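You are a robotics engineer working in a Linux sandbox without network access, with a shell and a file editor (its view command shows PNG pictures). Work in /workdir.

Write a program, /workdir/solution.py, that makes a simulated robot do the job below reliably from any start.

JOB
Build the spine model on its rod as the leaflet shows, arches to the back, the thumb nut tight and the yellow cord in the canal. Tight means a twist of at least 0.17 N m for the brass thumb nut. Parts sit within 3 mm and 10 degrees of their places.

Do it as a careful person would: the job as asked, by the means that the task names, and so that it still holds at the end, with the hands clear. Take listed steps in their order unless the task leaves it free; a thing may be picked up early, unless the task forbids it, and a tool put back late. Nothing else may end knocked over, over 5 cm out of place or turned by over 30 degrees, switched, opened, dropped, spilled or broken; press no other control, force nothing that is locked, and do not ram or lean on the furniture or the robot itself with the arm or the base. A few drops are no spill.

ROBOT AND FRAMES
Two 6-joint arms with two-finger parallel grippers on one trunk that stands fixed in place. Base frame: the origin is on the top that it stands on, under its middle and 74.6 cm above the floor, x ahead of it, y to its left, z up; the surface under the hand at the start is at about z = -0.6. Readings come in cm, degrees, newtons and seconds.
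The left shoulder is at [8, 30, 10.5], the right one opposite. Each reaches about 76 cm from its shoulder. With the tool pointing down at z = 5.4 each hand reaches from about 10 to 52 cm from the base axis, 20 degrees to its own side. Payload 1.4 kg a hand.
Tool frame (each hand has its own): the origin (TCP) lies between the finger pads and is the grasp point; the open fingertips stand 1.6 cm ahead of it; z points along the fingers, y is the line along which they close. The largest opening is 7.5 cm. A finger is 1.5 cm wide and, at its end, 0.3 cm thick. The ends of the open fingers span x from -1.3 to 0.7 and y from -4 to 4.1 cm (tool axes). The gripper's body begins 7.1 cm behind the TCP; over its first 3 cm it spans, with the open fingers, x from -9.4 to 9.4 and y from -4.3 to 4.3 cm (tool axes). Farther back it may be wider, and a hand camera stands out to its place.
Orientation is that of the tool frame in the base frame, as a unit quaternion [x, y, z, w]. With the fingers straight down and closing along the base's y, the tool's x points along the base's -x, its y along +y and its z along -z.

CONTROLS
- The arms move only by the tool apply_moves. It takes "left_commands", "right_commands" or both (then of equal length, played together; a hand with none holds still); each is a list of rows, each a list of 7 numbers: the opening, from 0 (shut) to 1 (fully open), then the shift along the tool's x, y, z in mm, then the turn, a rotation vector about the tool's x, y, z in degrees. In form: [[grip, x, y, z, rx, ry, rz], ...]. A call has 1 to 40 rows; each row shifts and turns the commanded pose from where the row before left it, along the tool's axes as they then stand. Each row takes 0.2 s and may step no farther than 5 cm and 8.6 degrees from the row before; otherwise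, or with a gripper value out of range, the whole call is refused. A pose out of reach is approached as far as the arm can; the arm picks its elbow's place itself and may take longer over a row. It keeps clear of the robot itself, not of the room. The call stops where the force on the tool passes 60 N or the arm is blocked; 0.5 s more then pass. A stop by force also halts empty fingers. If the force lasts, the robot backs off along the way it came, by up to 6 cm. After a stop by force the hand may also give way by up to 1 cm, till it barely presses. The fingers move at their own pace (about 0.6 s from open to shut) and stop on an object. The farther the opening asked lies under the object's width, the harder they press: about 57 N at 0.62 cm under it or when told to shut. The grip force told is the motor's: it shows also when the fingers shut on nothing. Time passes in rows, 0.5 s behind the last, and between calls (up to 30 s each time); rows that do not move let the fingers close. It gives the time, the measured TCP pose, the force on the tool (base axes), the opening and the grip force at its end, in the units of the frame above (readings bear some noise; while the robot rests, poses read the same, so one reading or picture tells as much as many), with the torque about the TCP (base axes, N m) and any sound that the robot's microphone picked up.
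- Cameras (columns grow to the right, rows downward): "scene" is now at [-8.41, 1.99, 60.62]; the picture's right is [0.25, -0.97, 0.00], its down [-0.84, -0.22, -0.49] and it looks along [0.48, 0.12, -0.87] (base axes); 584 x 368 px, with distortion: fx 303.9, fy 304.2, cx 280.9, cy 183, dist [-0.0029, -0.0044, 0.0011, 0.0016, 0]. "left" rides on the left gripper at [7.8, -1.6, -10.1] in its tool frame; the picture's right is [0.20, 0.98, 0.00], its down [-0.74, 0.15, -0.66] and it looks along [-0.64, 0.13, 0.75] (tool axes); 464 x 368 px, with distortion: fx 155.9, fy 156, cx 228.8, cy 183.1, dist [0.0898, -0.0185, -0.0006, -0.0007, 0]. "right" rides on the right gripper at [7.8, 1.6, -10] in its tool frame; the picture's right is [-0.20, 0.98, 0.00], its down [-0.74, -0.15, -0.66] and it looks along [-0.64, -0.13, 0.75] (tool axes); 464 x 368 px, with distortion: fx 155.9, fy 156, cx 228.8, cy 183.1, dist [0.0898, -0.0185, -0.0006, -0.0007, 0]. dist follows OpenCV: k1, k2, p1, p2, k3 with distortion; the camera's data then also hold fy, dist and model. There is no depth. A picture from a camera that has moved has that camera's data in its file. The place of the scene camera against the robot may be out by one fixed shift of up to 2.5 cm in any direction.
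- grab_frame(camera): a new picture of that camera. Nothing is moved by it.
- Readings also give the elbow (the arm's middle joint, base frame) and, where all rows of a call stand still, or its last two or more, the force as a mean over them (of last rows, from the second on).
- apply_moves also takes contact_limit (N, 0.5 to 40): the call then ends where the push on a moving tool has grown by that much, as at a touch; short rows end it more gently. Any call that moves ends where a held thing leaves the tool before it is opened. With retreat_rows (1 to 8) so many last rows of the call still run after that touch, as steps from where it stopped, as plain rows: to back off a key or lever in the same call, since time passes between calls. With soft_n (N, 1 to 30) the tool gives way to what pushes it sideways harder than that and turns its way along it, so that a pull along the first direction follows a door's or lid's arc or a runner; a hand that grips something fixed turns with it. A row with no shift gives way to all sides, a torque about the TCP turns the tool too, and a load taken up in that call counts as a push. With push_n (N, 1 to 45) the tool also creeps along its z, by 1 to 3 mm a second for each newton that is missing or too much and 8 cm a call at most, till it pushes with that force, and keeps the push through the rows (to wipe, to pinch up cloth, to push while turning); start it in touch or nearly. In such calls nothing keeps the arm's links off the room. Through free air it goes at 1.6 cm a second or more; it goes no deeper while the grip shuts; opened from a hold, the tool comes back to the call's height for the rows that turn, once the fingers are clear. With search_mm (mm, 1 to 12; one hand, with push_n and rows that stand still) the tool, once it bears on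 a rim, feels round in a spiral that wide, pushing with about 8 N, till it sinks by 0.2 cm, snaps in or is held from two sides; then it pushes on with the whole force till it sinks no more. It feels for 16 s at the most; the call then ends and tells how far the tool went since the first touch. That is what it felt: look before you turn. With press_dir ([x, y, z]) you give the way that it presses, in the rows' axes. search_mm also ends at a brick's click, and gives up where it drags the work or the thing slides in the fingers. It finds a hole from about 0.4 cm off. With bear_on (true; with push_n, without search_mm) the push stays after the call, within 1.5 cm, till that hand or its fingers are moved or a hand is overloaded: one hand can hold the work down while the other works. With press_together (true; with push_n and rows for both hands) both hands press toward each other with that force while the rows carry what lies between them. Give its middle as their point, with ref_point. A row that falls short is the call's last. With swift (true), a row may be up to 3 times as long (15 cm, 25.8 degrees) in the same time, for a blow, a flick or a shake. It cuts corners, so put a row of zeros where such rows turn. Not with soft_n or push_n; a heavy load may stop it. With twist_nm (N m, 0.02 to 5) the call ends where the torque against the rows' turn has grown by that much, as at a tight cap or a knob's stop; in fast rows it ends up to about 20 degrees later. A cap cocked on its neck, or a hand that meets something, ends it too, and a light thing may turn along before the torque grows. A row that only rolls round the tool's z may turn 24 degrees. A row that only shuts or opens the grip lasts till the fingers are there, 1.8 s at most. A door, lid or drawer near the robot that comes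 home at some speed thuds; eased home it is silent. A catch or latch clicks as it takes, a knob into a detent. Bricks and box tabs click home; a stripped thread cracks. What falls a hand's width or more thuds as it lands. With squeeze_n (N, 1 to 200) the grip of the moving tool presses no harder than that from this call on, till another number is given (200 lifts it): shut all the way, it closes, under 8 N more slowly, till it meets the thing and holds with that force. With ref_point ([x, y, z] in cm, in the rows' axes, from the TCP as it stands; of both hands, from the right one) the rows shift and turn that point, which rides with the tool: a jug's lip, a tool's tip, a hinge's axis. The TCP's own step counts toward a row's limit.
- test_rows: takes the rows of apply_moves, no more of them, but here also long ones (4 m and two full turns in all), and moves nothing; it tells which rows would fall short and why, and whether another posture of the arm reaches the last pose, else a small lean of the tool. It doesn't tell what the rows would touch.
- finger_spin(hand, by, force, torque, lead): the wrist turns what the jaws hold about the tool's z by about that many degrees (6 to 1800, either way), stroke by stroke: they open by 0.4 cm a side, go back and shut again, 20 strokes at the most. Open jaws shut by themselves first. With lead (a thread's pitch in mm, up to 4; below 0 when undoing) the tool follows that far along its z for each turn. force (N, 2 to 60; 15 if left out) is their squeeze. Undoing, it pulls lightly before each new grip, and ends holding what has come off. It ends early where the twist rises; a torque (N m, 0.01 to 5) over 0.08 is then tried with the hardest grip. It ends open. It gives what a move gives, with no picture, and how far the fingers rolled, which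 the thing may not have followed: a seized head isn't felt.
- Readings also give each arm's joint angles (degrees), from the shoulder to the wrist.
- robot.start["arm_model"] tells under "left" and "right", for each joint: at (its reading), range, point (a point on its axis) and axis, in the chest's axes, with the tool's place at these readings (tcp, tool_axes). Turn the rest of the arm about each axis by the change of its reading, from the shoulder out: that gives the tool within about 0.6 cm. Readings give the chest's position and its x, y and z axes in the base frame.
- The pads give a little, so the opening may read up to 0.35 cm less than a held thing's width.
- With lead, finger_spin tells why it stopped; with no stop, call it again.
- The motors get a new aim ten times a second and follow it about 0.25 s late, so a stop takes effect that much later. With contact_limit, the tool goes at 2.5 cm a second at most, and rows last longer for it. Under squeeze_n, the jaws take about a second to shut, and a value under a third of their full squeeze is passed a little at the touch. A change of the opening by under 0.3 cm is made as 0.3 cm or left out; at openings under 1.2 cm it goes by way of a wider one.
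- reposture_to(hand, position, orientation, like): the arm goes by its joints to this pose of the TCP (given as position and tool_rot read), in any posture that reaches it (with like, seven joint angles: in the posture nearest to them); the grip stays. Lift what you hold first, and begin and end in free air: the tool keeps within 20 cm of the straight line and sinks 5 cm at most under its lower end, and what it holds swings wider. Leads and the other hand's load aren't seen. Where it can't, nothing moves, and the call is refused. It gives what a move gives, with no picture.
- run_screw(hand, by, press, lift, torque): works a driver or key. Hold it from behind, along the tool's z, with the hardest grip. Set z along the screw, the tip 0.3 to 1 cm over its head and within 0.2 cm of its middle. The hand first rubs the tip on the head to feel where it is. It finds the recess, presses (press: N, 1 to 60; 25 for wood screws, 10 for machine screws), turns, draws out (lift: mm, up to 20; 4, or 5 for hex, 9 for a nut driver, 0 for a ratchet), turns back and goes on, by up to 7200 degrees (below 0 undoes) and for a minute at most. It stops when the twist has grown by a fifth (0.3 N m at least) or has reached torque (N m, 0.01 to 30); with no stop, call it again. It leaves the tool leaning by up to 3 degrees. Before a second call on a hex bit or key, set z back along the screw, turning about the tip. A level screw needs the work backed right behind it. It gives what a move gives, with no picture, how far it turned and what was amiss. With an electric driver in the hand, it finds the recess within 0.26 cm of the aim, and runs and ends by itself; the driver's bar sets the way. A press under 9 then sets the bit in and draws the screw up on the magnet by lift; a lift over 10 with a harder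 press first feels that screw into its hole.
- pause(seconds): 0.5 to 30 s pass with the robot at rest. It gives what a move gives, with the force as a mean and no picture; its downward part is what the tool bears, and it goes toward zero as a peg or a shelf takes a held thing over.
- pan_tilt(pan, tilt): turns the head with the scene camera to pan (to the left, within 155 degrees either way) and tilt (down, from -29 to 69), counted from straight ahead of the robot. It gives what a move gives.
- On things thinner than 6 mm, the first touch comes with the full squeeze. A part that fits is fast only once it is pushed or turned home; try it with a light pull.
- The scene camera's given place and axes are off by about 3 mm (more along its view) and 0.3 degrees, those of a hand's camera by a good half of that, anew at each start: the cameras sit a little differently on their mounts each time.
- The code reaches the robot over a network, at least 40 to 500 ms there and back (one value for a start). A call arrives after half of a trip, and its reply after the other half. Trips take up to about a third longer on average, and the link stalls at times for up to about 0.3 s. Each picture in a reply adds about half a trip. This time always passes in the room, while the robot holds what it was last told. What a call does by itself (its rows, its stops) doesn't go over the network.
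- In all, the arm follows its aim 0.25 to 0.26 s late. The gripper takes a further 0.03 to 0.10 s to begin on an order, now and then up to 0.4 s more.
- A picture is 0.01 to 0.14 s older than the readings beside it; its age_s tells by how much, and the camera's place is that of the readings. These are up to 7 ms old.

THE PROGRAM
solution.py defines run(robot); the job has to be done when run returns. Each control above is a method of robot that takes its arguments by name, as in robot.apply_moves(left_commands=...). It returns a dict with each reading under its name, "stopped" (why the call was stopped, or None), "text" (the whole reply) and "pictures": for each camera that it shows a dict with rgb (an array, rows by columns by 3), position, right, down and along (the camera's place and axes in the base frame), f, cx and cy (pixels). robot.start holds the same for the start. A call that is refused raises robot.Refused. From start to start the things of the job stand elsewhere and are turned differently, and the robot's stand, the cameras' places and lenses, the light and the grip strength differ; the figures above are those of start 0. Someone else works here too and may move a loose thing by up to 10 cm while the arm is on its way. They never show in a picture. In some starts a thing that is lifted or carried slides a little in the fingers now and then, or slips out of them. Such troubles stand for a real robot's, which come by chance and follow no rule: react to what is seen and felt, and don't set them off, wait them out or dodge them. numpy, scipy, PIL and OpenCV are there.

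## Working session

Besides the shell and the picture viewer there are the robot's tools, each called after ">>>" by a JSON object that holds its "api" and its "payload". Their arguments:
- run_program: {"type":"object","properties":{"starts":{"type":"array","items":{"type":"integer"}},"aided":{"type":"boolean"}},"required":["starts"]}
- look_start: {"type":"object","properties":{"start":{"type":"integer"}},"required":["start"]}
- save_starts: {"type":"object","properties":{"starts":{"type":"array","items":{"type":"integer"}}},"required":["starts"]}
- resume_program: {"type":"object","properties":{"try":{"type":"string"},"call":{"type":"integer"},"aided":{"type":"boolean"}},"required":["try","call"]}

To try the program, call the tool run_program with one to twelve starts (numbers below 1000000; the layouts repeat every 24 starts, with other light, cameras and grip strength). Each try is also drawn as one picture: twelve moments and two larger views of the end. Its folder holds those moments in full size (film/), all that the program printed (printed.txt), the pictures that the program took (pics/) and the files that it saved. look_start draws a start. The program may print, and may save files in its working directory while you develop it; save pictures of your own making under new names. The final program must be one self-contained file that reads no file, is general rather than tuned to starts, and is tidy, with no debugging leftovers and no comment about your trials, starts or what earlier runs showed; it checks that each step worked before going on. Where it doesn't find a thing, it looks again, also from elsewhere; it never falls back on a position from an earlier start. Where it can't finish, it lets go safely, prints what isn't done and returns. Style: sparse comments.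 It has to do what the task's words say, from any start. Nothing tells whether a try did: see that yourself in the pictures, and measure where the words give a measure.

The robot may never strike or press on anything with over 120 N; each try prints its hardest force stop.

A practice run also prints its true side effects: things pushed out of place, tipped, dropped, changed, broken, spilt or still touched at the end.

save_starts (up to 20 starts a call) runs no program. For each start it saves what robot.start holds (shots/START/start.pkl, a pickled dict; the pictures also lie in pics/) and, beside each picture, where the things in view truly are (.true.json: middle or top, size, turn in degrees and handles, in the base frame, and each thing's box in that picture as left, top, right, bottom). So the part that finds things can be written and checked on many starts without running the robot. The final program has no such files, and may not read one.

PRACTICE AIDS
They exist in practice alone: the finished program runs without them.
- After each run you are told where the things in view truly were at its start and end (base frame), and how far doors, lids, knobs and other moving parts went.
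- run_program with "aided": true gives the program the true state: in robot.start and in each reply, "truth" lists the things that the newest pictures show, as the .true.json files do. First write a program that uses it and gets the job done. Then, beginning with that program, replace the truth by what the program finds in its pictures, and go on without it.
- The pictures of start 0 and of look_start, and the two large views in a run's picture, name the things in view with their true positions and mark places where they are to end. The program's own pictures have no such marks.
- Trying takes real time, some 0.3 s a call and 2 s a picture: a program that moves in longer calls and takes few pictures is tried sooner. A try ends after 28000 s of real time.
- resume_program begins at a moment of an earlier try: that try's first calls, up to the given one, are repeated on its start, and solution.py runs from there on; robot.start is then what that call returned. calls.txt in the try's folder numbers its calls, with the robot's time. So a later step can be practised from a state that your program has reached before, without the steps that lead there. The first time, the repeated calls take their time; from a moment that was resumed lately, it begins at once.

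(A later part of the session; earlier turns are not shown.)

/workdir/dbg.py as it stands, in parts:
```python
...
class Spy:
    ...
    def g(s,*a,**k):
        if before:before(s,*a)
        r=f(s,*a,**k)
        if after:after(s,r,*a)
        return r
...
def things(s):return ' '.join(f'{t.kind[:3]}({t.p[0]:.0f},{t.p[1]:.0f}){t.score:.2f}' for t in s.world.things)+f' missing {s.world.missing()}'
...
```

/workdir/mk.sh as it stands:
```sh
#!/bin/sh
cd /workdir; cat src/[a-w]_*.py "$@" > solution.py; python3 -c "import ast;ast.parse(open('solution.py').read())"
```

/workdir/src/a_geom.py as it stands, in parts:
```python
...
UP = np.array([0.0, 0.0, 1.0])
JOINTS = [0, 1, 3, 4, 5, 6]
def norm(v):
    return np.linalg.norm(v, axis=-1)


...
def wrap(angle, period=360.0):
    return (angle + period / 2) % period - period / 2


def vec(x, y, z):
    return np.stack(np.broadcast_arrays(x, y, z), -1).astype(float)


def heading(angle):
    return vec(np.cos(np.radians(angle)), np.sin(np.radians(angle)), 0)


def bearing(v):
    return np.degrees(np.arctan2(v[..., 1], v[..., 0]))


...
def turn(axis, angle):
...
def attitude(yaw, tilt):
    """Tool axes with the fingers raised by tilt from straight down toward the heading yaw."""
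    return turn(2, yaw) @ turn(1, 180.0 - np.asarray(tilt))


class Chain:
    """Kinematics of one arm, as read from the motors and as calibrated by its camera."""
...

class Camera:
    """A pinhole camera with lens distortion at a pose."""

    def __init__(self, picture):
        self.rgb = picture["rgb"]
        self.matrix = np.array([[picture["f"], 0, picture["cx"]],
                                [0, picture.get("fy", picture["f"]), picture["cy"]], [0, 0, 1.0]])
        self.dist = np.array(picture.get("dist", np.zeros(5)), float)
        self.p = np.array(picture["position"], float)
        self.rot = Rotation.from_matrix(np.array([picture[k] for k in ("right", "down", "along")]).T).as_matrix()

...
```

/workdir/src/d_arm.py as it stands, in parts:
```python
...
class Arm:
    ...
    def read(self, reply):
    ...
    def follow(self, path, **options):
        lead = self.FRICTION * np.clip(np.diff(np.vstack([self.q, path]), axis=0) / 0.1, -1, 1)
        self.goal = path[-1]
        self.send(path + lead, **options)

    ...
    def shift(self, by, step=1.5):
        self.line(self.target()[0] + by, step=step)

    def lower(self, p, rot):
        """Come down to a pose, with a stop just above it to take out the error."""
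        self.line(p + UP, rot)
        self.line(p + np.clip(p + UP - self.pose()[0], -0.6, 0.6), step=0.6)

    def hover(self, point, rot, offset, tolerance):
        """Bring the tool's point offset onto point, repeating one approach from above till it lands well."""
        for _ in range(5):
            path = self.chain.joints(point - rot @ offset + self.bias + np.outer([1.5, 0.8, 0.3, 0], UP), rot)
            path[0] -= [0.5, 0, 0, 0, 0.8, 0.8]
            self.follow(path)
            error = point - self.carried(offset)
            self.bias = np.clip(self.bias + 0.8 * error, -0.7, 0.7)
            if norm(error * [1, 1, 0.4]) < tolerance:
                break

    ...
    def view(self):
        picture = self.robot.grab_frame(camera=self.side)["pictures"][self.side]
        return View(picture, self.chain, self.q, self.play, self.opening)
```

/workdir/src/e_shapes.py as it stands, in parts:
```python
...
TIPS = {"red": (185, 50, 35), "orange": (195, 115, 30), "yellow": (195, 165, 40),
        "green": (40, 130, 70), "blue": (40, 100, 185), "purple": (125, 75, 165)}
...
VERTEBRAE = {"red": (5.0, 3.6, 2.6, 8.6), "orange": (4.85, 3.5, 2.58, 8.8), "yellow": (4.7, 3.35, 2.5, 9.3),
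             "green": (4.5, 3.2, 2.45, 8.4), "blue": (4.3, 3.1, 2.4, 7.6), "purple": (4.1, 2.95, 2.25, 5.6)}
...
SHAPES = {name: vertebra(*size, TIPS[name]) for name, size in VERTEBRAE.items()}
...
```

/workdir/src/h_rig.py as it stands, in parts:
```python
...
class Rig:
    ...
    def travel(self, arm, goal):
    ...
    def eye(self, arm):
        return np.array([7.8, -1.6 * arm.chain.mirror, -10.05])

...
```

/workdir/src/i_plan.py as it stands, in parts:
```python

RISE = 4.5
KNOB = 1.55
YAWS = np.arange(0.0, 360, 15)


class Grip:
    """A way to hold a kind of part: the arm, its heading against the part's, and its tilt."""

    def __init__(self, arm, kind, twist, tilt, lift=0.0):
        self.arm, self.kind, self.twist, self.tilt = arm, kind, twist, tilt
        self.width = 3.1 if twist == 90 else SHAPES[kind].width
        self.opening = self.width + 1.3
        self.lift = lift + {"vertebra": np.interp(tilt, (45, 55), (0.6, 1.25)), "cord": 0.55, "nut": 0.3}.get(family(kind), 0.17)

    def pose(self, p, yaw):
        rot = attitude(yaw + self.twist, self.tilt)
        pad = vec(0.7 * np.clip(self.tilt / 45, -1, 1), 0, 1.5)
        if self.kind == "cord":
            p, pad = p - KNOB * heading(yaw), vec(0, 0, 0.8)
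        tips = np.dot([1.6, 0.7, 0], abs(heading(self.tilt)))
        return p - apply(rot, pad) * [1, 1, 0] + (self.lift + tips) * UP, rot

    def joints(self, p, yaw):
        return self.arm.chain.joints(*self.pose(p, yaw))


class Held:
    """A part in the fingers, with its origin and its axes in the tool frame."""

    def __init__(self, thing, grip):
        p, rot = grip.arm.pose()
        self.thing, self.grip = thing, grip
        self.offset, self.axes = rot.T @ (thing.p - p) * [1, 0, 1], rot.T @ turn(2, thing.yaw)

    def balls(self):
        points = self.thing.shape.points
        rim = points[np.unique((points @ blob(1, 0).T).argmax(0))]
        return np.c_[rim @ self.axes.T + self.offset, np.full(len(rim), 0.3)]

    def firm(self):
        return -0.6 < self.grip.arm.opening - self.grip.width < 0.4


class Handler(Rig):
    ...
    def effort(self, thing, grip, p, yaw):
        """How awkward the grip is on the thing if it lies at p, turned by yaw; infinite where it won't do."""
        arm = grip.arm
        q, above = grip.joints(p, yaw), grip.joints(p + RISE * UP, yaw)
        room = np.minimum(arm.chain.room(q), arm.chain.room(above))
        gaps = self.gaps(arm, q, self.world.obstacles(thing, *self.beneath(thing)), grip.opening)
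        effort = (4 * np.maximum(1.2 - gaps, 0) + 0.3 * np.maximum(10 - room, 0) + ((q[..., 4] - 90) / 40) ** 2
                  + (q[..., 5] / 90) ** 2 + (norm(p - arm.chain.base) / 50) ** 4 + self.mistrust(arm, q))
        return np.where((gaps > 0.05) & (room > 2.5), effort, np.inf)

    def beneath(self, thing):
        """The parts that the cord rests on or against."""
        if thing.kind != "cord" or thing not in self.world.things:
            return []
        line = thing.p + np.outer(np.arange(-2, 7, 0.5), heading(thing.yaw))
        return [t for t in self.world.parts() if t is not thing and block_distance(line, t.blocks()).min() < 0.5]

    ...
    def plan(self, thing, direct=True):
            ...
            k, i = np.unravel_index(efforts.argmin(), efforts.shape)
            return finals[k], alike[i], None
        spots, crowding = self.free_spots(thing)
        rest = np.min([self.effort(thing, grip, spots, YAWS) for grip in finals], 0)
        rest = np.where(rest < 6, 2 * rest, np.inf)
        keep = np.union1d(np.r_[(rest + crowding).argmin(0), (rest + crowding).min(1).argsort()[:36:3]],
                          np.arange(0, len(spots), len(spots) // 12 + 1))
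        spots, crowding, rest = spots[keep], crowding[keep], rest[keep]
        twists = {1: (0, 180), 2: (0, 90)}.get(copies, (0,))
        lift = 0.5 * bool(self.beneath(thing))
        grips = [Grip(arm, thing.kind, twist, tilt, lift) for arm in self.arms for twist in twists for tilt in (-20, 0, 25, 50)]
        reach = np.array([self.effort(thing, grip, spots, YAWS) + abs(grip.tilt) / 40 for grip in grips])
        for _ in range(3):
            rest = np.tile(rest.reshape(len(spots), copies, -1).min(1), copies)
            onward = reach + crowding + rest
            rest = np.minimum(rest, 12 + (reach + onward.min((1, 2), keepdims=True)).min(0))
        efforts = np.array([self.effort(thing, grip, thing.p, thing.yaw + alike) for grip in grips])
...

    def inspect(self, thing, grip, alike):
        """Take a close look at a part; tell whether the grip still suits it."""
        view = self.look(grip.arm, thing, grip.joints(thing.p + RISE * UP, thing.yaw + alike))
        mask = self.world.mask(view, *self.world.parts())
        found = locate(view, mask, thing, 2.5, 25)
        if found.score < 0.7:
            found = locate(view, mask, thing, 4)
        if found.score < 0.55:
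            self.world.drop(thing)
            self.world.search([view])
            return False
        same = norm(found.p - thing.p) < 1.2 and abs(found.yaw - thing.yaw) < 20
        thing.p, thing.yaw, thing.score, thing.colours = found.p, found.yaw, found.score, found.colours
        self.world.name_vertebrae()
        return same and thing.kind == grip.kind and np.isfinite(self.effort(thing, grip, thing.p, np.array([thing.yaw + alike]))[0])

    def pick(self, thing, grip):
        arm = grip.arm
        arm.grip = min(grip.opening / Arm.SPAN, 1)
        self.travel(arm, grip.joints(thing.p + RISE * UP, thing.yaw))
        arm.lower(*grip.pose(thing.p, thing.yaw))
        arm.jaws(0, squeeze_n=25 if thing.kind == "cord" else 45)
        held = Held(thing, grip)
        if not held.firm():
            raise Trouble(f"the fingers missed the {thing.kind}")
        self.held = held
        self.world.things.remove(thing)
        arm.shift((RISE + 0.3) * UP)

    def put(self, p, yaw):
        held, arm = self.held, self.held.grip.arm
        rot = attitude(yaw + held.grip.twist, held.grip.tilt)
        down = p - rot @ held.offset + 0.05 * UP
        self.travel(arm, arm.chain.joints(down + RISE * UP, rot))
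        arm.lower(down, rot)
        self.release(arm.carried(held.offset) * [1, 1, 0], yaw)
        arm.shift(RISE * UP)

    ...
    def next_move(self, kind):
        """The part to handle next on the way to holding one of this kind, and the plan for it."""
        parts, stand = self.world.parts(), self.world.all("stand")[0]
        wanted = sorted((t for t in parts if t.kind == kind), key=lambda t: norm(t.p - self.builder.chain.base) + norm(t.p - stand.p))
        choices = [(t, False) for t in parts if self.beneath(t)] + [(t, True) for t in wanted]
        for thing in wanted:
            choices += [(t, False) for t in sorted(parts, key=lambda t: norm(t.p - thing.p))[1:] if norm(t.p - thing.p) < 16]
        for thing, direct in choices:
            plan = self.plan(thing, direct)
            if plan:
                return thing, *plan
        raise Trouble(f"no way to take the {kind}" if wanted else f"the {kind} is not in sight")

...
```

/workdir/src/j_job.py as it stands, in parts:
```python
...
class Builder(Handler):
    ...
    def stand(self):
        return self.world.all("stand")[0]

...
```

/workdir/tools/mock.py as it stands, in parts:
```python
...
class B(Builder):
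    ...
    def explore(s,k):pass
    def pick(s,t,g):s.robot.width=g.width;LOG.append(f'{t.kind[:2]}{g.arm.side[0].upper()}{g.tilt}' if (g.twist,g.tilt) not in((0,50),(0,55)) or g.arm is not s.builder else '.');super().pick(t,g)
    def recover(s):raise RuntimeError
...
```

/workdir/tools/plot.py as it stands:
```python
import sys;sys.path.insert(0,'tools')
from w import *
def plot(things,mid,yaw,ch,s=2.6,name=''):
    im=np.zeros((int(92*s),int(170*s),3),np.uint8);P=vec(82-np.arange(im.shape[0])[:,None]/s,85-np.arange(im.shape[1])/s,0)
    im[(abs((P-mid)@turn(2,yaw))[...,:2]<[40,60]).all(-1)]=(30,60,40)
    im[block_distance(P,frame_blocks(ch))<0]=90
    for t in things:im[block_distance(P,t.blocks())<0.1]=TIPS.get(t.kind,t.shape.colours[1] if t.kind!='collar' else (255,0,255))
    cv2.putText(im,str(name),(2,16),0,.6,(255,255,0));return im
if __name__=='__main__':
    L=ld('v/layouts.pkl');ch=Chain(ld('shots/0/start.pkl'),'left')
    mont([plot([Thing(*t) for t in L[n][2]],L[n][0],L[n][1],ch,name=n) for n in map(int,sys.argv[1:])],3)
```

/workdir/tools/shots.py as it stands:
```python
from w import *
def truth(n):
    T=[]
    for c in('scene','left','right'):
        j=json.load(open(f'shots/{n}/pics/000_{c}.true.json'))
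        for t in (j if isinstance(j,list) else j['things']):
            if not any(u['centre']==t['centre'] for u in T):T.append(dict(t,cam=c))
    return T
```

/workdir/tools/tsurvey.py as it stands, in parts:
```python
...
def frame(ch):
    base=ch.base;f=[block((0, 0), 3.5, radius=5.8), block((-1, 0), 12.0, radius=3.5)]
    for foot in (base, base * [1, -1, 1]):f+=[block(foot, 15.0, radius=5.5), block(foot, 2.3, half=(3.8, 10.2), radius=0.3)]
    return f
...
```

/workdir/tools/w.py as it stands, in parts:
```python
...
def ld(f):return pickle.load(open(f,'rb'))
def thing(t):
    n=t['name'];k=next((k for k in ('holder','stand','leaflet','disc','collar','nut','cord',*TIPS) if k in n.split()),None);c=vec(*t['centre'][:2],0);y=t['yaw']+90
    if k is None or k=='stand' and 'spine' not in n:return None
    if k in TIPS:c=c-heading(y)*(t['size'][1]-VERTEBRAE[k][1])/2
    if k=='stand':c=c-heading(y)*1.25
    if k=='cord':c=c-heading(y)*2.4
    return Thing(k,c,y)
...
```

View /workdir/v/a.png

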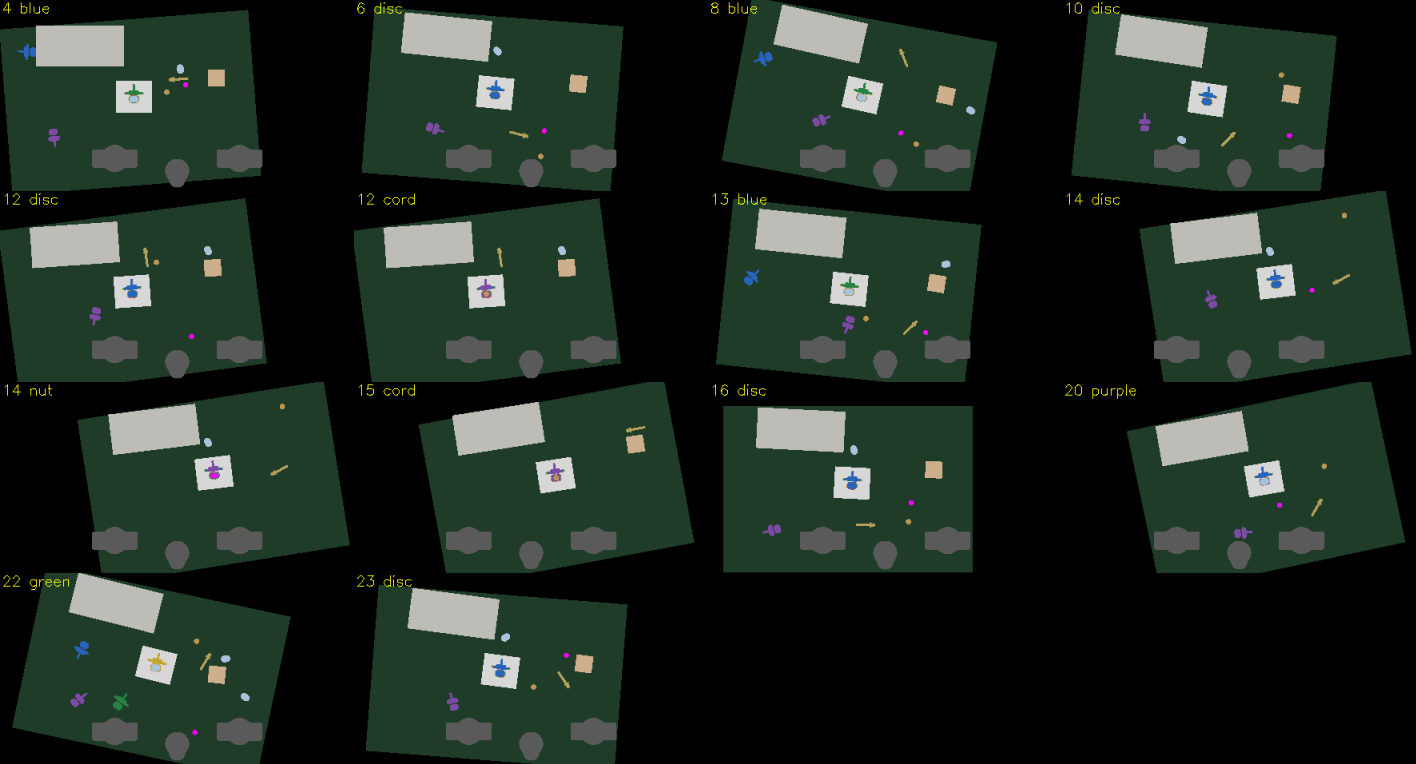

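```bash
cd /workdir && export OMP_NUM_THREADS=1 OPENBLAS_NUM_THREADS=1; python3 - <<'E'
p='src/i_plan.py';s=open(p).read()
a=s.index("RISE = 4.5");b=s.index("class Held")
s=s[:a]+'''RISE = 4.5
KNOB = (-1.55, 0, 1.4)
YAWS = np.arange(0.0, 360, 15)


class Grip:
    """A way to hold a kind of part: across its body, or by a thin handle at a point of its own frame."""

    def __init__(self, arm, kind, twist, tilt, lean=0, handle=None, floor=0.0):
        self.arm, self.kind, self.twist, self.tilt = arm, kind, twist, tilt
        self.rot = attitude(twist, tilt) @ turn(0, lean)
        self.cost = abs(tilt) / 40 + abs(lean) / 10 + abs(wrap(twist, 90)) / 15 + 2 * bool(handle)
        forward = np.clip(tilt / 45, -1, 1)
        if handle or kind == "cord":
            self.least = self.width = 1.3 if kind == "cord" else 0.85
            self.place, lift = (handle or KNOB) - self.rot @ vec(0.3 * max(forward, 0), 0, 0.8), 0.25
        else:
            body = SHAPES[kind].solids[0][0]
            self.least, self.width = np.ptp(body[:, 0]), np.ptp(body @ heading(twist + 90))
            self.place = -self.rot @ vec(0.7 * forward, 0, 1.5)
            lift = np.interp(tilt, (30, 55), (0.6, 1.25)) if kind in TIPS and not lean else 0.3 if kind == "nut" else 0.17
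        self.opening = self.width + 1.3
        tips = self.place[2] + 1.6 * self.rot[2, 2] - abs(self.rot[2]) @ [0.7, self.opening / 2 + 0.3, 0]
        self.place[2] += max(floor + lift - tips, 0)

    def pose(self, p, yaw):
        return p + turn(2, yaw) @ self.place, turn(2, yaw) @ self.rot

    def joints(self, p, yaw):
        return self.arm.chain.joints(*self.pose(p, yaw))


def plain_ways(kind):
    twists = {360: (0, 180), 180: (0, 90), 0: (0,)}[SHAPES[kind].period]
    return list(itertools.product(twists, (-20, 0, 25, 50)))


def odd_ways(kind):
    tilts = (-35, -20, 0, 12, 25, 38, 51)
    if kind == "cord":
        return list(itertools.product((-25, 0, 25, 155, 180, 205), tilts, (-45, -30, -15, 0, 15, 30, 45)))
    if kind not in TIPS:
        return list(itertools.product(range(0, SHAPES[kind].period or 1, 15), tilts))
    twists, span = (-25, 0, 25, 155, 180, 205), VERTEBRAE[kind][3]
    ways = [*itertools.product(twists, tilts, (-14, 0, 14)), *itertools.product(twists, tilts, (-25, 0, 25), [(5.9, 0, 1.1)])]
    for side in (-1, 1):
        process = (2.9, side * max(span / 2 - 0.5, 2.9), 1.4)
        ways += itertools.product(side * np.array([-75, -100, -120]), tilts[2:], [0], [process])
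    return ways


'''+s[b:]
s=s.replace("return -0.6 < self.grip.arm.opening - self.grip.width < 0.4","return 0.85 * self.grip.least - 0.4 < self.grip.arm.opening < self.grip.width + 0.7")
s=s.replace('''        q, above = grip.joints(p, yaw), grip.joints(p + RISE * UP, yaw)
        room = np.minimum(arm.chain.room(q), arm.chain.room(above))
''','''        q = grip.joints(p, yaw)
        room = arm.chain.room(q)
''').replace("effort = (4 * np.maximum(1.2 - gaps, 0) + 0.3","effort = (4 * np.maximum(1.2 - gaps, 0) + 0.3")
a=s.index("        twists = {1: (0, 180)");b=s.index("    def inspect")
s=s[:a]+'''        plain = [Grip(arm, thing.kind, *way) for arm in self.arms for way in plain_ways(thing.kind)]
        reach = np.array([self.effort(thing, grip, spots, YAWS) + grip.cost for grip in plain])
        for _ in range(2):
            rest = np.minimum(rest, 14 + (reach + (reach + crowding + rest).min((1, 2), keepdims=True)).min(0))
            rest = np.tile(rest.reshape(len(spots), copies, -1).min(1), copies)
        best, floor = (np.inf, None), 0.75 * bool(self.beneath(thing))
        for ways in (plain_ways, odd_ways):
            grips = [Grip(arm, thing.kind, *way, floor=floor) for arm in self.arms for way in ways(thing.kind)]
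            efforts = np.array([2 * self.effort(thing, grip, thing.p, thing.yaw + alike) + grip.cost for grip in grips])
            for k in efforts.min(1).argsort()[:12]:
                total = efforts[k].min() + self.effort(thing, grips[k], spots, YAWS) + crowding + rest
                if total.min() < best[0]:
                    spot, yaw = np.unravel_index(total.argmin(), total.shape)
                    best = total.min(), (grips[k], alike[efforts[k].argmin()], (spots[spot, 0], YAWS[yaw]))
            if best[1] and efforts.min() < 11:
                break
        return best[1]

'''+s[b:]
s=s.replace("grip.joints(thing.p + RISE * UP, thing.yaw + alike))","grip.joints(thing.p, thing.yaw + alike))")
s=s.replace('''        self.travel(arm, grip.joints(thing.p + RISE * UP, thing.yaw))
        arm.lower(*grip.pose(thing.p, thing.yaw))
''','''        self.descend(arm, grip.joints(thing.p, thing.yaw))
''').replace("arm.shift((RISE + 0.3) * UP)","arm.rise(RISE + 0.3)").replace("        arm.shift(RISE * UP)","        arm.rise(RISE)")
s=s.replace('''        rot = attitude(yaw + held.grip.twist, held.grip.tilt)
        down = p - rot @ held.offset + 0.05 * UP
        self.travel(arm, arm.chain.joints(down + RISE * UP, rot))
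        arm.lower(down, rot)
''','''        rot = held.grip.pose(p, yaw)[1]
        self.descend(arm, arm.chain.joints(p - rot @ held.offset + 0.05 * UP, rot))
''').replace("    def pick(self",'''    def descend(self, arm, q):
        self.travel(arm, arm.chain.raised(q, [RISE])[0])
        arm.lower(q)

    def pick(self''').replace("key=lambda t: norm(t.p - self.builder.chain.base) + norm(t.p - stand.p))","key=lambda t: norm(t.p - stand.p - 10 * heading(stand.yaw)))")
open(p,'w').write(s)
p='src/d_arm.py';s=open(p).read()
a=s.index("    def lower(");b=s.index("    def hover")
s=s[:a]+'''    def lower(self, q):
        """Come down into a posture, with a stop just above it to take out the error."""
        path = self.chain.raised(q, [3.0, 1.8, 1.0, 0.4, 0.0])
        self.follow(path[:3])
        self.follow(path[3:] + np.clip(path[2] - self.q, -1.2, 1.2))

    def rise(self, height):
        self.follow(self.chain.raised(self.goal, height * np.array([0.15, 0.4, 0.7, 1.0])))

'''+s[b:]
open(p,'w').write(s)
p='src/a_geom.py';s=open(p).read()
s=s.replace('''

class Camera:''','''
    def raised(self, q, heights):
        """Postures straight above q or, at the edge of the reach, lifted by the shoulder alone."""
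        p, rot = self.pose(q)
        if self.room(self.joints(p + 5 * UP, rot)) > 2:
            return self.joints(p + np.outer(heights, UP), rot)
        return q - np.outer(np.degrees(heights) / norm(p - self.base), np.eye(6)[1])


class Camera:''')
open(p,'w').write(s)
p='tools/mock.py';s=open(p).read()
s=s.replace("{g.tilt}' if","{g.tilt}'+('*%.0f'%g.cost)*int(g.cost>abs(g.tilt)/40+.1) if")
open(p,'w').write(s)
E
python3 tools/mock.py 4 6 8 10 12 13 0 >/tmp/a 2>&1 & python3 tools/mock.py 14 15 16 20 22 23 19 > /tmp/b 2>&1; wait; cat /tmp/a /tmp/b
```

```text
4 l 817 407 14 rod5 diL0. reL0.. orL-20. diL0.. diL0. grL-20.. blL51*4.. puL-20... coL0 coL-8
6 l 778 387 11 rod5 coR25 diL-35*2.... diR0... grL25 grL0. diL-20... puL-20... coL-8
8 l 889 441 15 rod5. reL0. diR0*1 diR0. orR0.. yeL0.. grL-20. diR0. blL12*2. diR25. puL0... coR25 coL-8
10 l 819 423 13 rod5 diR38*2 diR0. reL0.. orL0.. yeL0. diL-20*2. grL25 grL0.... puL-20... coR0 coL-8
12 l 822 410 17 rod4. reL0. diL0 diL0. orL0.. yeL0. diR12. grL0.... puL-20... coR38*5 coL-8
13 l 923 465 17 rod5 diR0 diR38*3 diR0. reL50 reL0.. orL-20.... grL25 grL0. diR0. blL0. diR25. puR0... coR0 coL-8
0 l 876 447 14 rod5. reL0.. orL0 orL0. diL0. yeL25 yeL0. diR25. grL0.. blL0. diL0. puL-20... coR-20 coL-8
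14 r 798 399 11 rod5 diR0 diR25 diR0. reL0.. orR-20.... grR25.. blL0..... coR0 coR-20
15 r 806 393 12 rod5. reL0. diR0... yeL0.. grL25.. blL0.. puL0... coR-20*4 coR-8
16 l 778 377 10 rod5 coR0 diL12 diR25... orR-20...... blL25 blL0..... coL-8
20 r 791 391 12 rod5 coR0.. diR0. orL0.. yeL25... diR0. blL0.. puL0*2... coR-8
22 l 916 455 15 rod5.. diR0. orR0. diR0. yeL25 yeL0.. grL-20*2. diR-20. blL0 blL0. diR0. puL0... coR0 coL-8
23 l 858 427 14 rod5 diR38 diR0. reL0. diR25. orL0.... grR25.. blL25 blL0.. puL-20... coR0 coL-8
19 l 872 449 15 rod5. reL0. diR25 diR0. orL0. diR-20. yeL-20.. grL0 grL0.. blL25 blL0.. puL-20... coR0 coL-8
```

```bash
cd /workdir
./mk.sh dbg.py
```

```text
(no output)
```

>>> {"api": "run_program", "payload": {"starts": [35,27], "aided": true}}

```text
start 35: the program ran to its end; ended at 829 s after 482 calls; force stops 0; side effects: none; picture: runs/020_start35/film.png
truly, at the start (base frame, cm): spinal disc middle [21.2, -10.0, -0.1], turned -29.0 degrees; red tipped vertebra middle [41.5, 21.5, 0.8], turned -84.0 degrees; spinal disc middle [45.1, -21.2, -0.1], turned 75.0 degrees; orange tipped vertebra middle [11.4, 13.5, 0.8], turned 126.0 degrees; yellow tipped vertebra middle [26.0, 25.5, 0.8], turned -125.0 degrees; spinal disc middle [37.2, -29.9, -0.1], turned -5.0 degrees; green tipped vertebra middle [41.0, 9.7, 0.7], turned -63.0 degrees; spinal disc middle [21.0, -23.5, -0.1], turned -42.0 degrees; blue tipped vertebra middle [40.0, 35.5, 0.7], turned -109.0 degrees; spinal disc middle [49.3, -12.6, -0.1], turned 71.0 degrees; purple tipped vertebra middle [18.0, 1.3, 0.6], turned -98.0 degrees; black collar middle [35.0, -39.7, 0.0], turned -14.0 degrees; spinal cord model middle [50.5, -32.2, 0.3],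 turned 148.0 degrees; brass thumb nut middle [28.6, -23.8, 0.2], turned -179.0 degrees; cord holder middle [45.9, -47.4, 3.4], turned -88.0 degrees; leaflet middle [58.7, 17.6, 12.8], turned -91.0 degrees
truly, at the end (base frame, cm): spinal disc middle [35.1, -8.8, 12.1], turned -88.0 degrees; red tipped vertebra middle [37.7, -8.6, 7.2], turned -87.0 degrees; spinal disc middle [35.1, -8.7, 5.5], turned 92.0 degrees; orange tipped vertebra middle [37.8, -8.6, 10.4], turned -87.0 degrees; spinal disc middle [35.1, -8.8, 18.5], turned -88.0 degrees; yellow tipped vertebra middle [37.8, -8.6, 13.7], turned -88.0 degrees; spinal disc middle [35.1, -8.7, 8.8], turned -87.0 degrees; green tipped vertebra middle [37.9, -8.6, 16.9], turned -89.0 degrees; spinal disc middle [35.1, -8.8, 15.3], turned 92.0 degrees; blue tipped vertebra middle [37.9, -8.7, 20.1], turned -89.0 degrees; spinal disc middle [35.0, -8.8, 21.7], turned 92.0 degrees; purple tipped vertebra middle [37.9, -8.6, 23.1], turned -88.0 degrees; black collar middle [35.0, -39.7, 0.0], turned -14.0 degrees; spinal cord model middle [50.5, -32.2, 0.3], turned 148.0 degrees; brass thumb nut middle [28.6, -23.8, 0.2], turned -179.0 degrees; spine stand middle [36.3, -8.7, 13.2], turned -88.0 degrees

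start 27: the program ran to its end; ended at 1024 s after 553 calls; force stops 0; side effects: none; picture: runs/020_start27/film.png
truly, at the start (base frame, cm): spinal disc middle [24.0, -5.4, -0.4], turned 79.0 degrees; red tipped vertebra middle [28.6, 49.2, 0.5], turned -156.0 degrees; spinal disc middle [41.2, 0.1, -0.4], turned -82.0 degrees; orange tipped vertebra middle [20.3, 34.1, 0.5], turned 82.0 degrees; spinal disc middle [21.7, 2.0, -0.4], turned -174.0 degrees; yellow tipped vertebra middle [27.3, 63.2, 0.5], turned 158.0 degrees; spinal disc middle [21.2, 9.6, -0.4], turned 115.0 degrees; green tipped vertebra middle [11.3, 53.9, 0.4], turned 82.0 degrees; spinal disc middle [4.1, -11.9, -0.4], turned 71.0 degrees; blue tipped vertebra middle [42.4, 61.5, 0.4], turned -27.0 degrees; spinal disc middle [59.7, 13.0, -0.4], turned 44.0 degrees; purple tipped vertebra middle [34.9, 36.6, 0.3], turned -64.0 degrees; black collar middle [27.9, -17.0, -0.3], turned -121.0 degrees; spinal cord model middle [31.7, -11.0, 0.0], turned 105.0 degrees; brass thumb nut middle [53.1, -10.9, -0.1], turned 68.0 degrees; cord holder middle [44.3, -20.0, 3.1], turned -88.0 degrees
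truly, at the end (base frame, cm): spinal disc middle [33.4, 18.6, 18.2], turned 92.0 degrees; red tipped vertebra middle [36.1, 18.7, 6.9], turned -88.0 degrees; spinal disc middle [33.4, 18.6, 8.5], turned -88.0 degrees; orange tipped vertebra middle [36.0, 18.7, 10.2], turned -88.0 degrees; spinal disc middle [33.4, 18.6, 15.0], turned -88.0 degrees; yellow tipped vertebra middle [36.1, 18.7, 13.5], turned -89.0 degrees; spinal disc middle [33.3, 18.6, 11.8], turned 93.0 degrees; green tipped vertebra middle [36.1, 18.6, 16.7], turned -89.0 degrees; spinal disc middle [33.4, 18.6, 21.4], turned -88.0 degrees; blue tipped vertebra middle [36.1, 18.8, 19.8], turned -88.0 degrees; spinal disc middle [33.4, 18.6, 5.2], turned 92.0 degrees; purple tipped vertebra middle [36.2, 18.8, 22.9], turned -87.0 degrees; black collar middle [33.3, 18.7, 24.4], turned -49.0 degrees; spinal cord model middle [36.0, 19.0, 21.2], turned 90.0 degrees; brass thumb nut middle [33.4, 18.6, 25.6], turned 137.0 degrees
```

```bash
cd /workdir
cat > pr.sh <<'E'
#!/bin/sh
# pr.sh start [width]: printed text of the newest run of that start
cd /workdir; d=$(ls -d runs/*_start$1 | tail -1); grep -v '^ *$' $d/printed.txt | grep -v '^ *[~^]*$' | sed 's/array//g;s/\[ */[/g;s/ *\]/]/g;s/ *,/,/g' | tr -s ' ' | cut -c1-${2:-170}
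E
./pr.sh 35 | tail -14; ./pr.sh 27 | sed -n '/== mount collar/,$p'
```

```text
 File "solution.py", line 1528, in run
 job.attempt(job.mount, kind)
 File "solution.py", line 1517, in attempt
 return step(*arguments)
 File "solution.py", line 1563, in g
 r=f(s,*a,**k)
 File "solution.py", line 1440, in mount
 self.fetch(kind)
 File "solution.py", line 1353, in fetch
 thing, grip, alike, spot = self.next_move(kind)
 File "solution.py", line 1346, in next_move
 raise Trouble(f"no way to take the {kind}" if wanted else f"the {kind} is not in sight")
<run_path>.Trouble: no way to take the collar
829 end 48.28
625 == mount collar call 357
629 look 44 collar True [26.85 -17.14] [-0.33 -0.28] -26.7 0.72 (([27.9, -17., -0.3]), -121.0, 0)
640 pick collar left 0 50 open 2.09 off [0.23 -0. 0.01]
648 hover 3 at [-0.03 0.02 27.65] err [-0.02 0. 0.05] bias [0.06 -0.01 0.06]
649 in [0.01 -0. 26.58]
650 seat [0.02 0.01 25.05] 25.18 [1.5, -1.0, 1.8]
653 == mount nut call 373
657 look 45 nut True [52.27 -11.27] [-0.22 -0.45] -26.7 0.88 (([53.1, -10.9, -0.1]), 68.0, 0)
664 pick nut left 0 50 open 2.24 off [-0.08 -0. -0.11]
673 hover 4 at [0. 0.02 27.64] err [-0.05 0. 0.06] bias [0.17 -0.01 0.3]
678 hover 2 at [0.18 0.05 27.72] err [-0.04 -0.03 -0.02] bias [0.18 0.01 0.28]
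688 hover 5 at [-0.18 -0.05 27.66] err [-0.05 0.06 0.04] bias [0.22 -0.05 0.28]
690 in [0.01 -0.08 26.72]
691 seat [0.04 -0.08 26.25] 26.08 [2.7, -1.1, 5.3]
694 == tighten call 401
964 !! 516 stopped in row 5 (left hand): the torque grew by the amount asked; the commanded pose is now the measured one ['stopped in row 5 (left hand): the torque grew b
967 == lay_cord call 519
976 look 46 cord True [33.32 -10.27] [-0.29 0.03] -166.88 0.8 (([31.7, -11., 0.]), 105.0, 82)
983 pick cord right 180 0 open 1.1 off [-0.04 0. -0.07]
989 put [27.5 0.] 165.0
998 look 47 cord True [27.56 -0.26] [0.11 -0.2] 165.8 0.87 (([25.8, 0.3, 0.]), 77.0, 82)
1006 pick cord left 180 -8 open 1.1 off [-0.03 0. -0.09]
1012 hover 2 at [2.71 0.08 33.21] err [-0.01 0.01 -0.03] bias [0.12 0.05 0.06]
1020 hover 3 at [2.73 0.13 26.52] err [-0.03 -0.04 0.06] bias [0.04 -0.12 0.01]
1024 end 32.41
```

View /workdir/runs/020_start27/film.png

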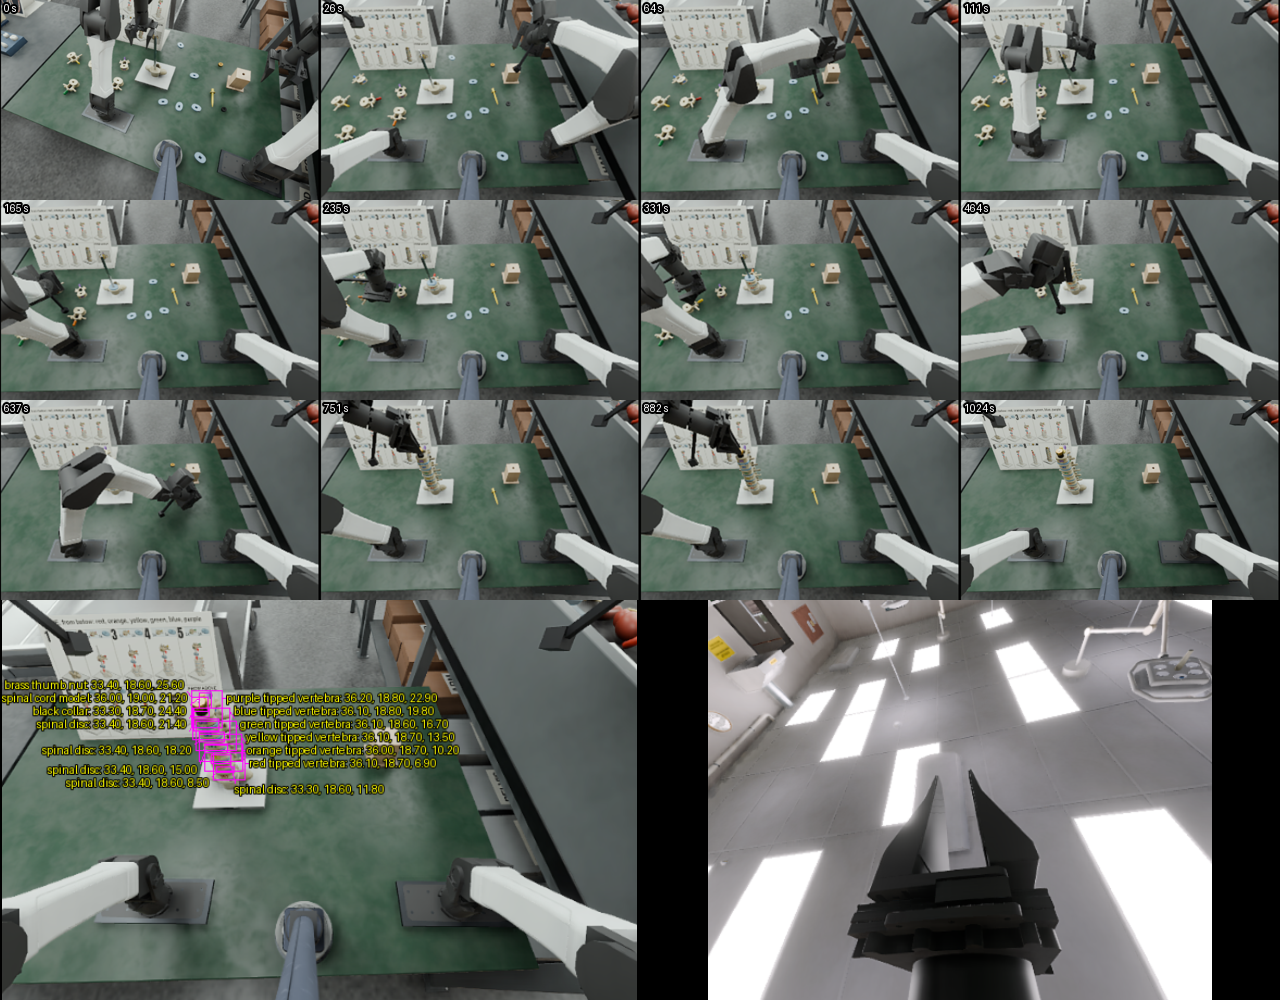

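```bash
cd /workdir && cat > /tmp/t7.py <<'E'
import sys;sys.path.insert(0,'tools')
from w import *
D=ld('runs/020_start27/D.pkl');ch=Chain(D['start'],'left');S=ld('runs/020_start27/S401.pkl');ch.cal=S['cals'][0];rod=S['things'][0]['p']
for n,k,kw,d in D['mov']:
    if 'twist_nm' in kw and (n>490 or n<415) or 512<n<520:
        p,R=ch.pose(np.array(d['left_joint angles'])[JOINTS]);g=Grip(None,'nut',0,52,.15);c=p-R@g.rot.T@g.place
        print(n,len(kw.get('left_commands',[])),d['clock'],c-rod,round(bearing(R[:,2])),d['left_ft_force'],d['left_wrist_torque'],d['left_opening'],d['left_gripper_force'])
E
python3 /tmp/t7.py; ./pr.sh 35 400| grep -E 'survey|prepared|Trying|cal|explor' | head -7; for s in 35 27; do ./pr.sh $s | grep -E '==|hover' | awk '{printf "%s ", $2=="=="?"| "$1" "$4:$3}'; echo; done; ls runs/020_start27 runs/020_start27/film | head -50 | tr '\n' ' '
```

```text
406 16 704.6 [ 0.06  0.02 26.04] -71 [-1.0, -2.6, -0.4] [0.19, 0.02, 0.1] 2.39 34.5
411 16 716.1 [ 0.04 -0.05 25.92] -71 [-3.3, -4.3, -2.6] [0.16, -0.11, 0.09] 2.39 35.1
491 16 906.4 [ 0.06 -0.03 25.89] -71 [-1.6, -1.8, -0.9] [0.03, 0.04, 0.09] 2.28 34.9
496 16 917.5 [ 0.02 -0.05 25.93] -71 [-2.8, -1.5, -0.9] [0.02, -0.05, 0.04] 2.24 35.5
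501 16 929.0 [ 0.01 -0.04 25.9 ] -71 [-0.2, -3.7, 0.2] [0.09, -0.05, 0.08] 2.28 34.9
506 16 941.1 [ 0.01  0.03 26.01] -71 [-4.3, -1.3, -0.5] [-0.07, -0.07, 0.04] 2.36 35.4
511 16 953.6 [ 0.03 -0.05 25.91] -71 [-1.3, -1.5, -1.6] [0.06, 0.0, 0.06] 2.39 35.9
513 0 955.6 [-0.12 -0.06 25.92] -71 [0.8, -0.5, 1.4] [-0.02, 0.03, 0.01] 3.69 0.1
514 17 959.7 [-0.04 -0.1  25.94] 24 [-1.0, 2.7, -2.8] [-0.04, 0.0, -0.04] 3.69 0.0
515 1 961.1 [ 0.   -0.16 25.93] 25 [1.5, 0.7, 0.4] [-0.24, -0.06, -0.04] 2.39 35.7
516 16 963.6 [ 0.06 -0.12 25.95] 1 [-0.5, 0.8, 0.3] [0.01, 0.06, 0.01] 2.39 35.8
517 0 964.5 [ 0.04 -0.13 25.87] 1 [-0.7, 0.5, 0.9] [-0.07, -0.02, 0.04] 2.39 35.8
518 1 965.3 [ 0.05 -0.14 25.94] 1 [0.3, 0.3, 0.7] [-0.02, 0.0, 0.0] 3.69 0.0
519 7 967.4 [-3.66  1.55 27.18] -23 [-0.8, -1.9, -0.5] [-0.07, -0.04, 0.05] 3.69 0.1
16 survey sta(35,-9)0.91 lea(60,18)0.96 hol(47,-48)0.74 gre(39,9)0.86 yel(24,28)0.85 blu(38,37)0.84 ora(14,16)0.84 red(40,22)0.83 pur(15,2)0.80 cor(53,-30)0.78 dis(22,-10)0.97 dis(21,-24)0.97 dis(46,-21)0.95 dis(38,-30)0.94 dis(50,-13)0.91 nut(29,-24)0.93 missing ['disc', 'collar']
71 cal 0.13 339 49
89 cal 0.13 680 67
89 prepared right [34.41 -8.78 0.] 2.01 sta(34,-9)0.86 lea(59,18)0.99 hol(45,-48)0.74 gre(38,9)0.82 yel(23,27)0.85 blu(37,36)0.78 ora(13,15)0.88 red(38,21)0.82 pur(15,2)0.88 cor(51,-30)0.72 dis(20,-10)0.96 dis(20,-24)0.95 dis(44,-21)0.91 dis(36,-30)0.88 dis(49,-13)0.94 nut(28,-24)0.88 dis(15,-36)0.90 col(34,-40)0.85 missing []
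89 == mount disc call 51
161 == mount red call 94
222 == mount disc call 127
| 89 disc 1 | 161 red 2 | 222 disc 1 | 253 orange 2 | 326 disc 5 | 379 yellow 2 | 438 disc 5 | 492 green 3 1 2 1 2 1 1 | 552 green 4 | 584 disc | 593 disc 3 | 645 blue 3 | 703 disc 4 | 734 purple 4 | 781 collar | 818 collar | 821 collar | 824 collar | 826 collar | 829 collar 
| 91 disc 1 | 129 red 2 2 | 190 disc 1 | 218 orange 2 | 273 disc 2 | 301 yellow 1 | 375 disc 2 | 406 green 1 1 | 464 disc 2 | 489 blue 2 | 522 disc 2 | 581 purple 1 | 625 collar 3 | 653 nut 4 2 5 | 694 call | 967 call 2 3 
runs/020_start27: D.pkl S107.pkl S124.pkl S155.pkl S172.pkl S214.pkl S231.pkl S263.pkl S279.pkl S298.pkl S329.pkl S357.pkl S373.pkl S401.pkl S51.pkl S519.pkl S72.pkl calls.txt film film.png pics printed.txt solution.py  runs/020_start27/film: 00_0s.png 01_26s.png 02_64s.png 03_111s.png 04_165s.png 05_235s.png 06_331s.png 07_464s.png 08_637s.png 09_751s.png 10_882s.png 11_1024s.png 
```

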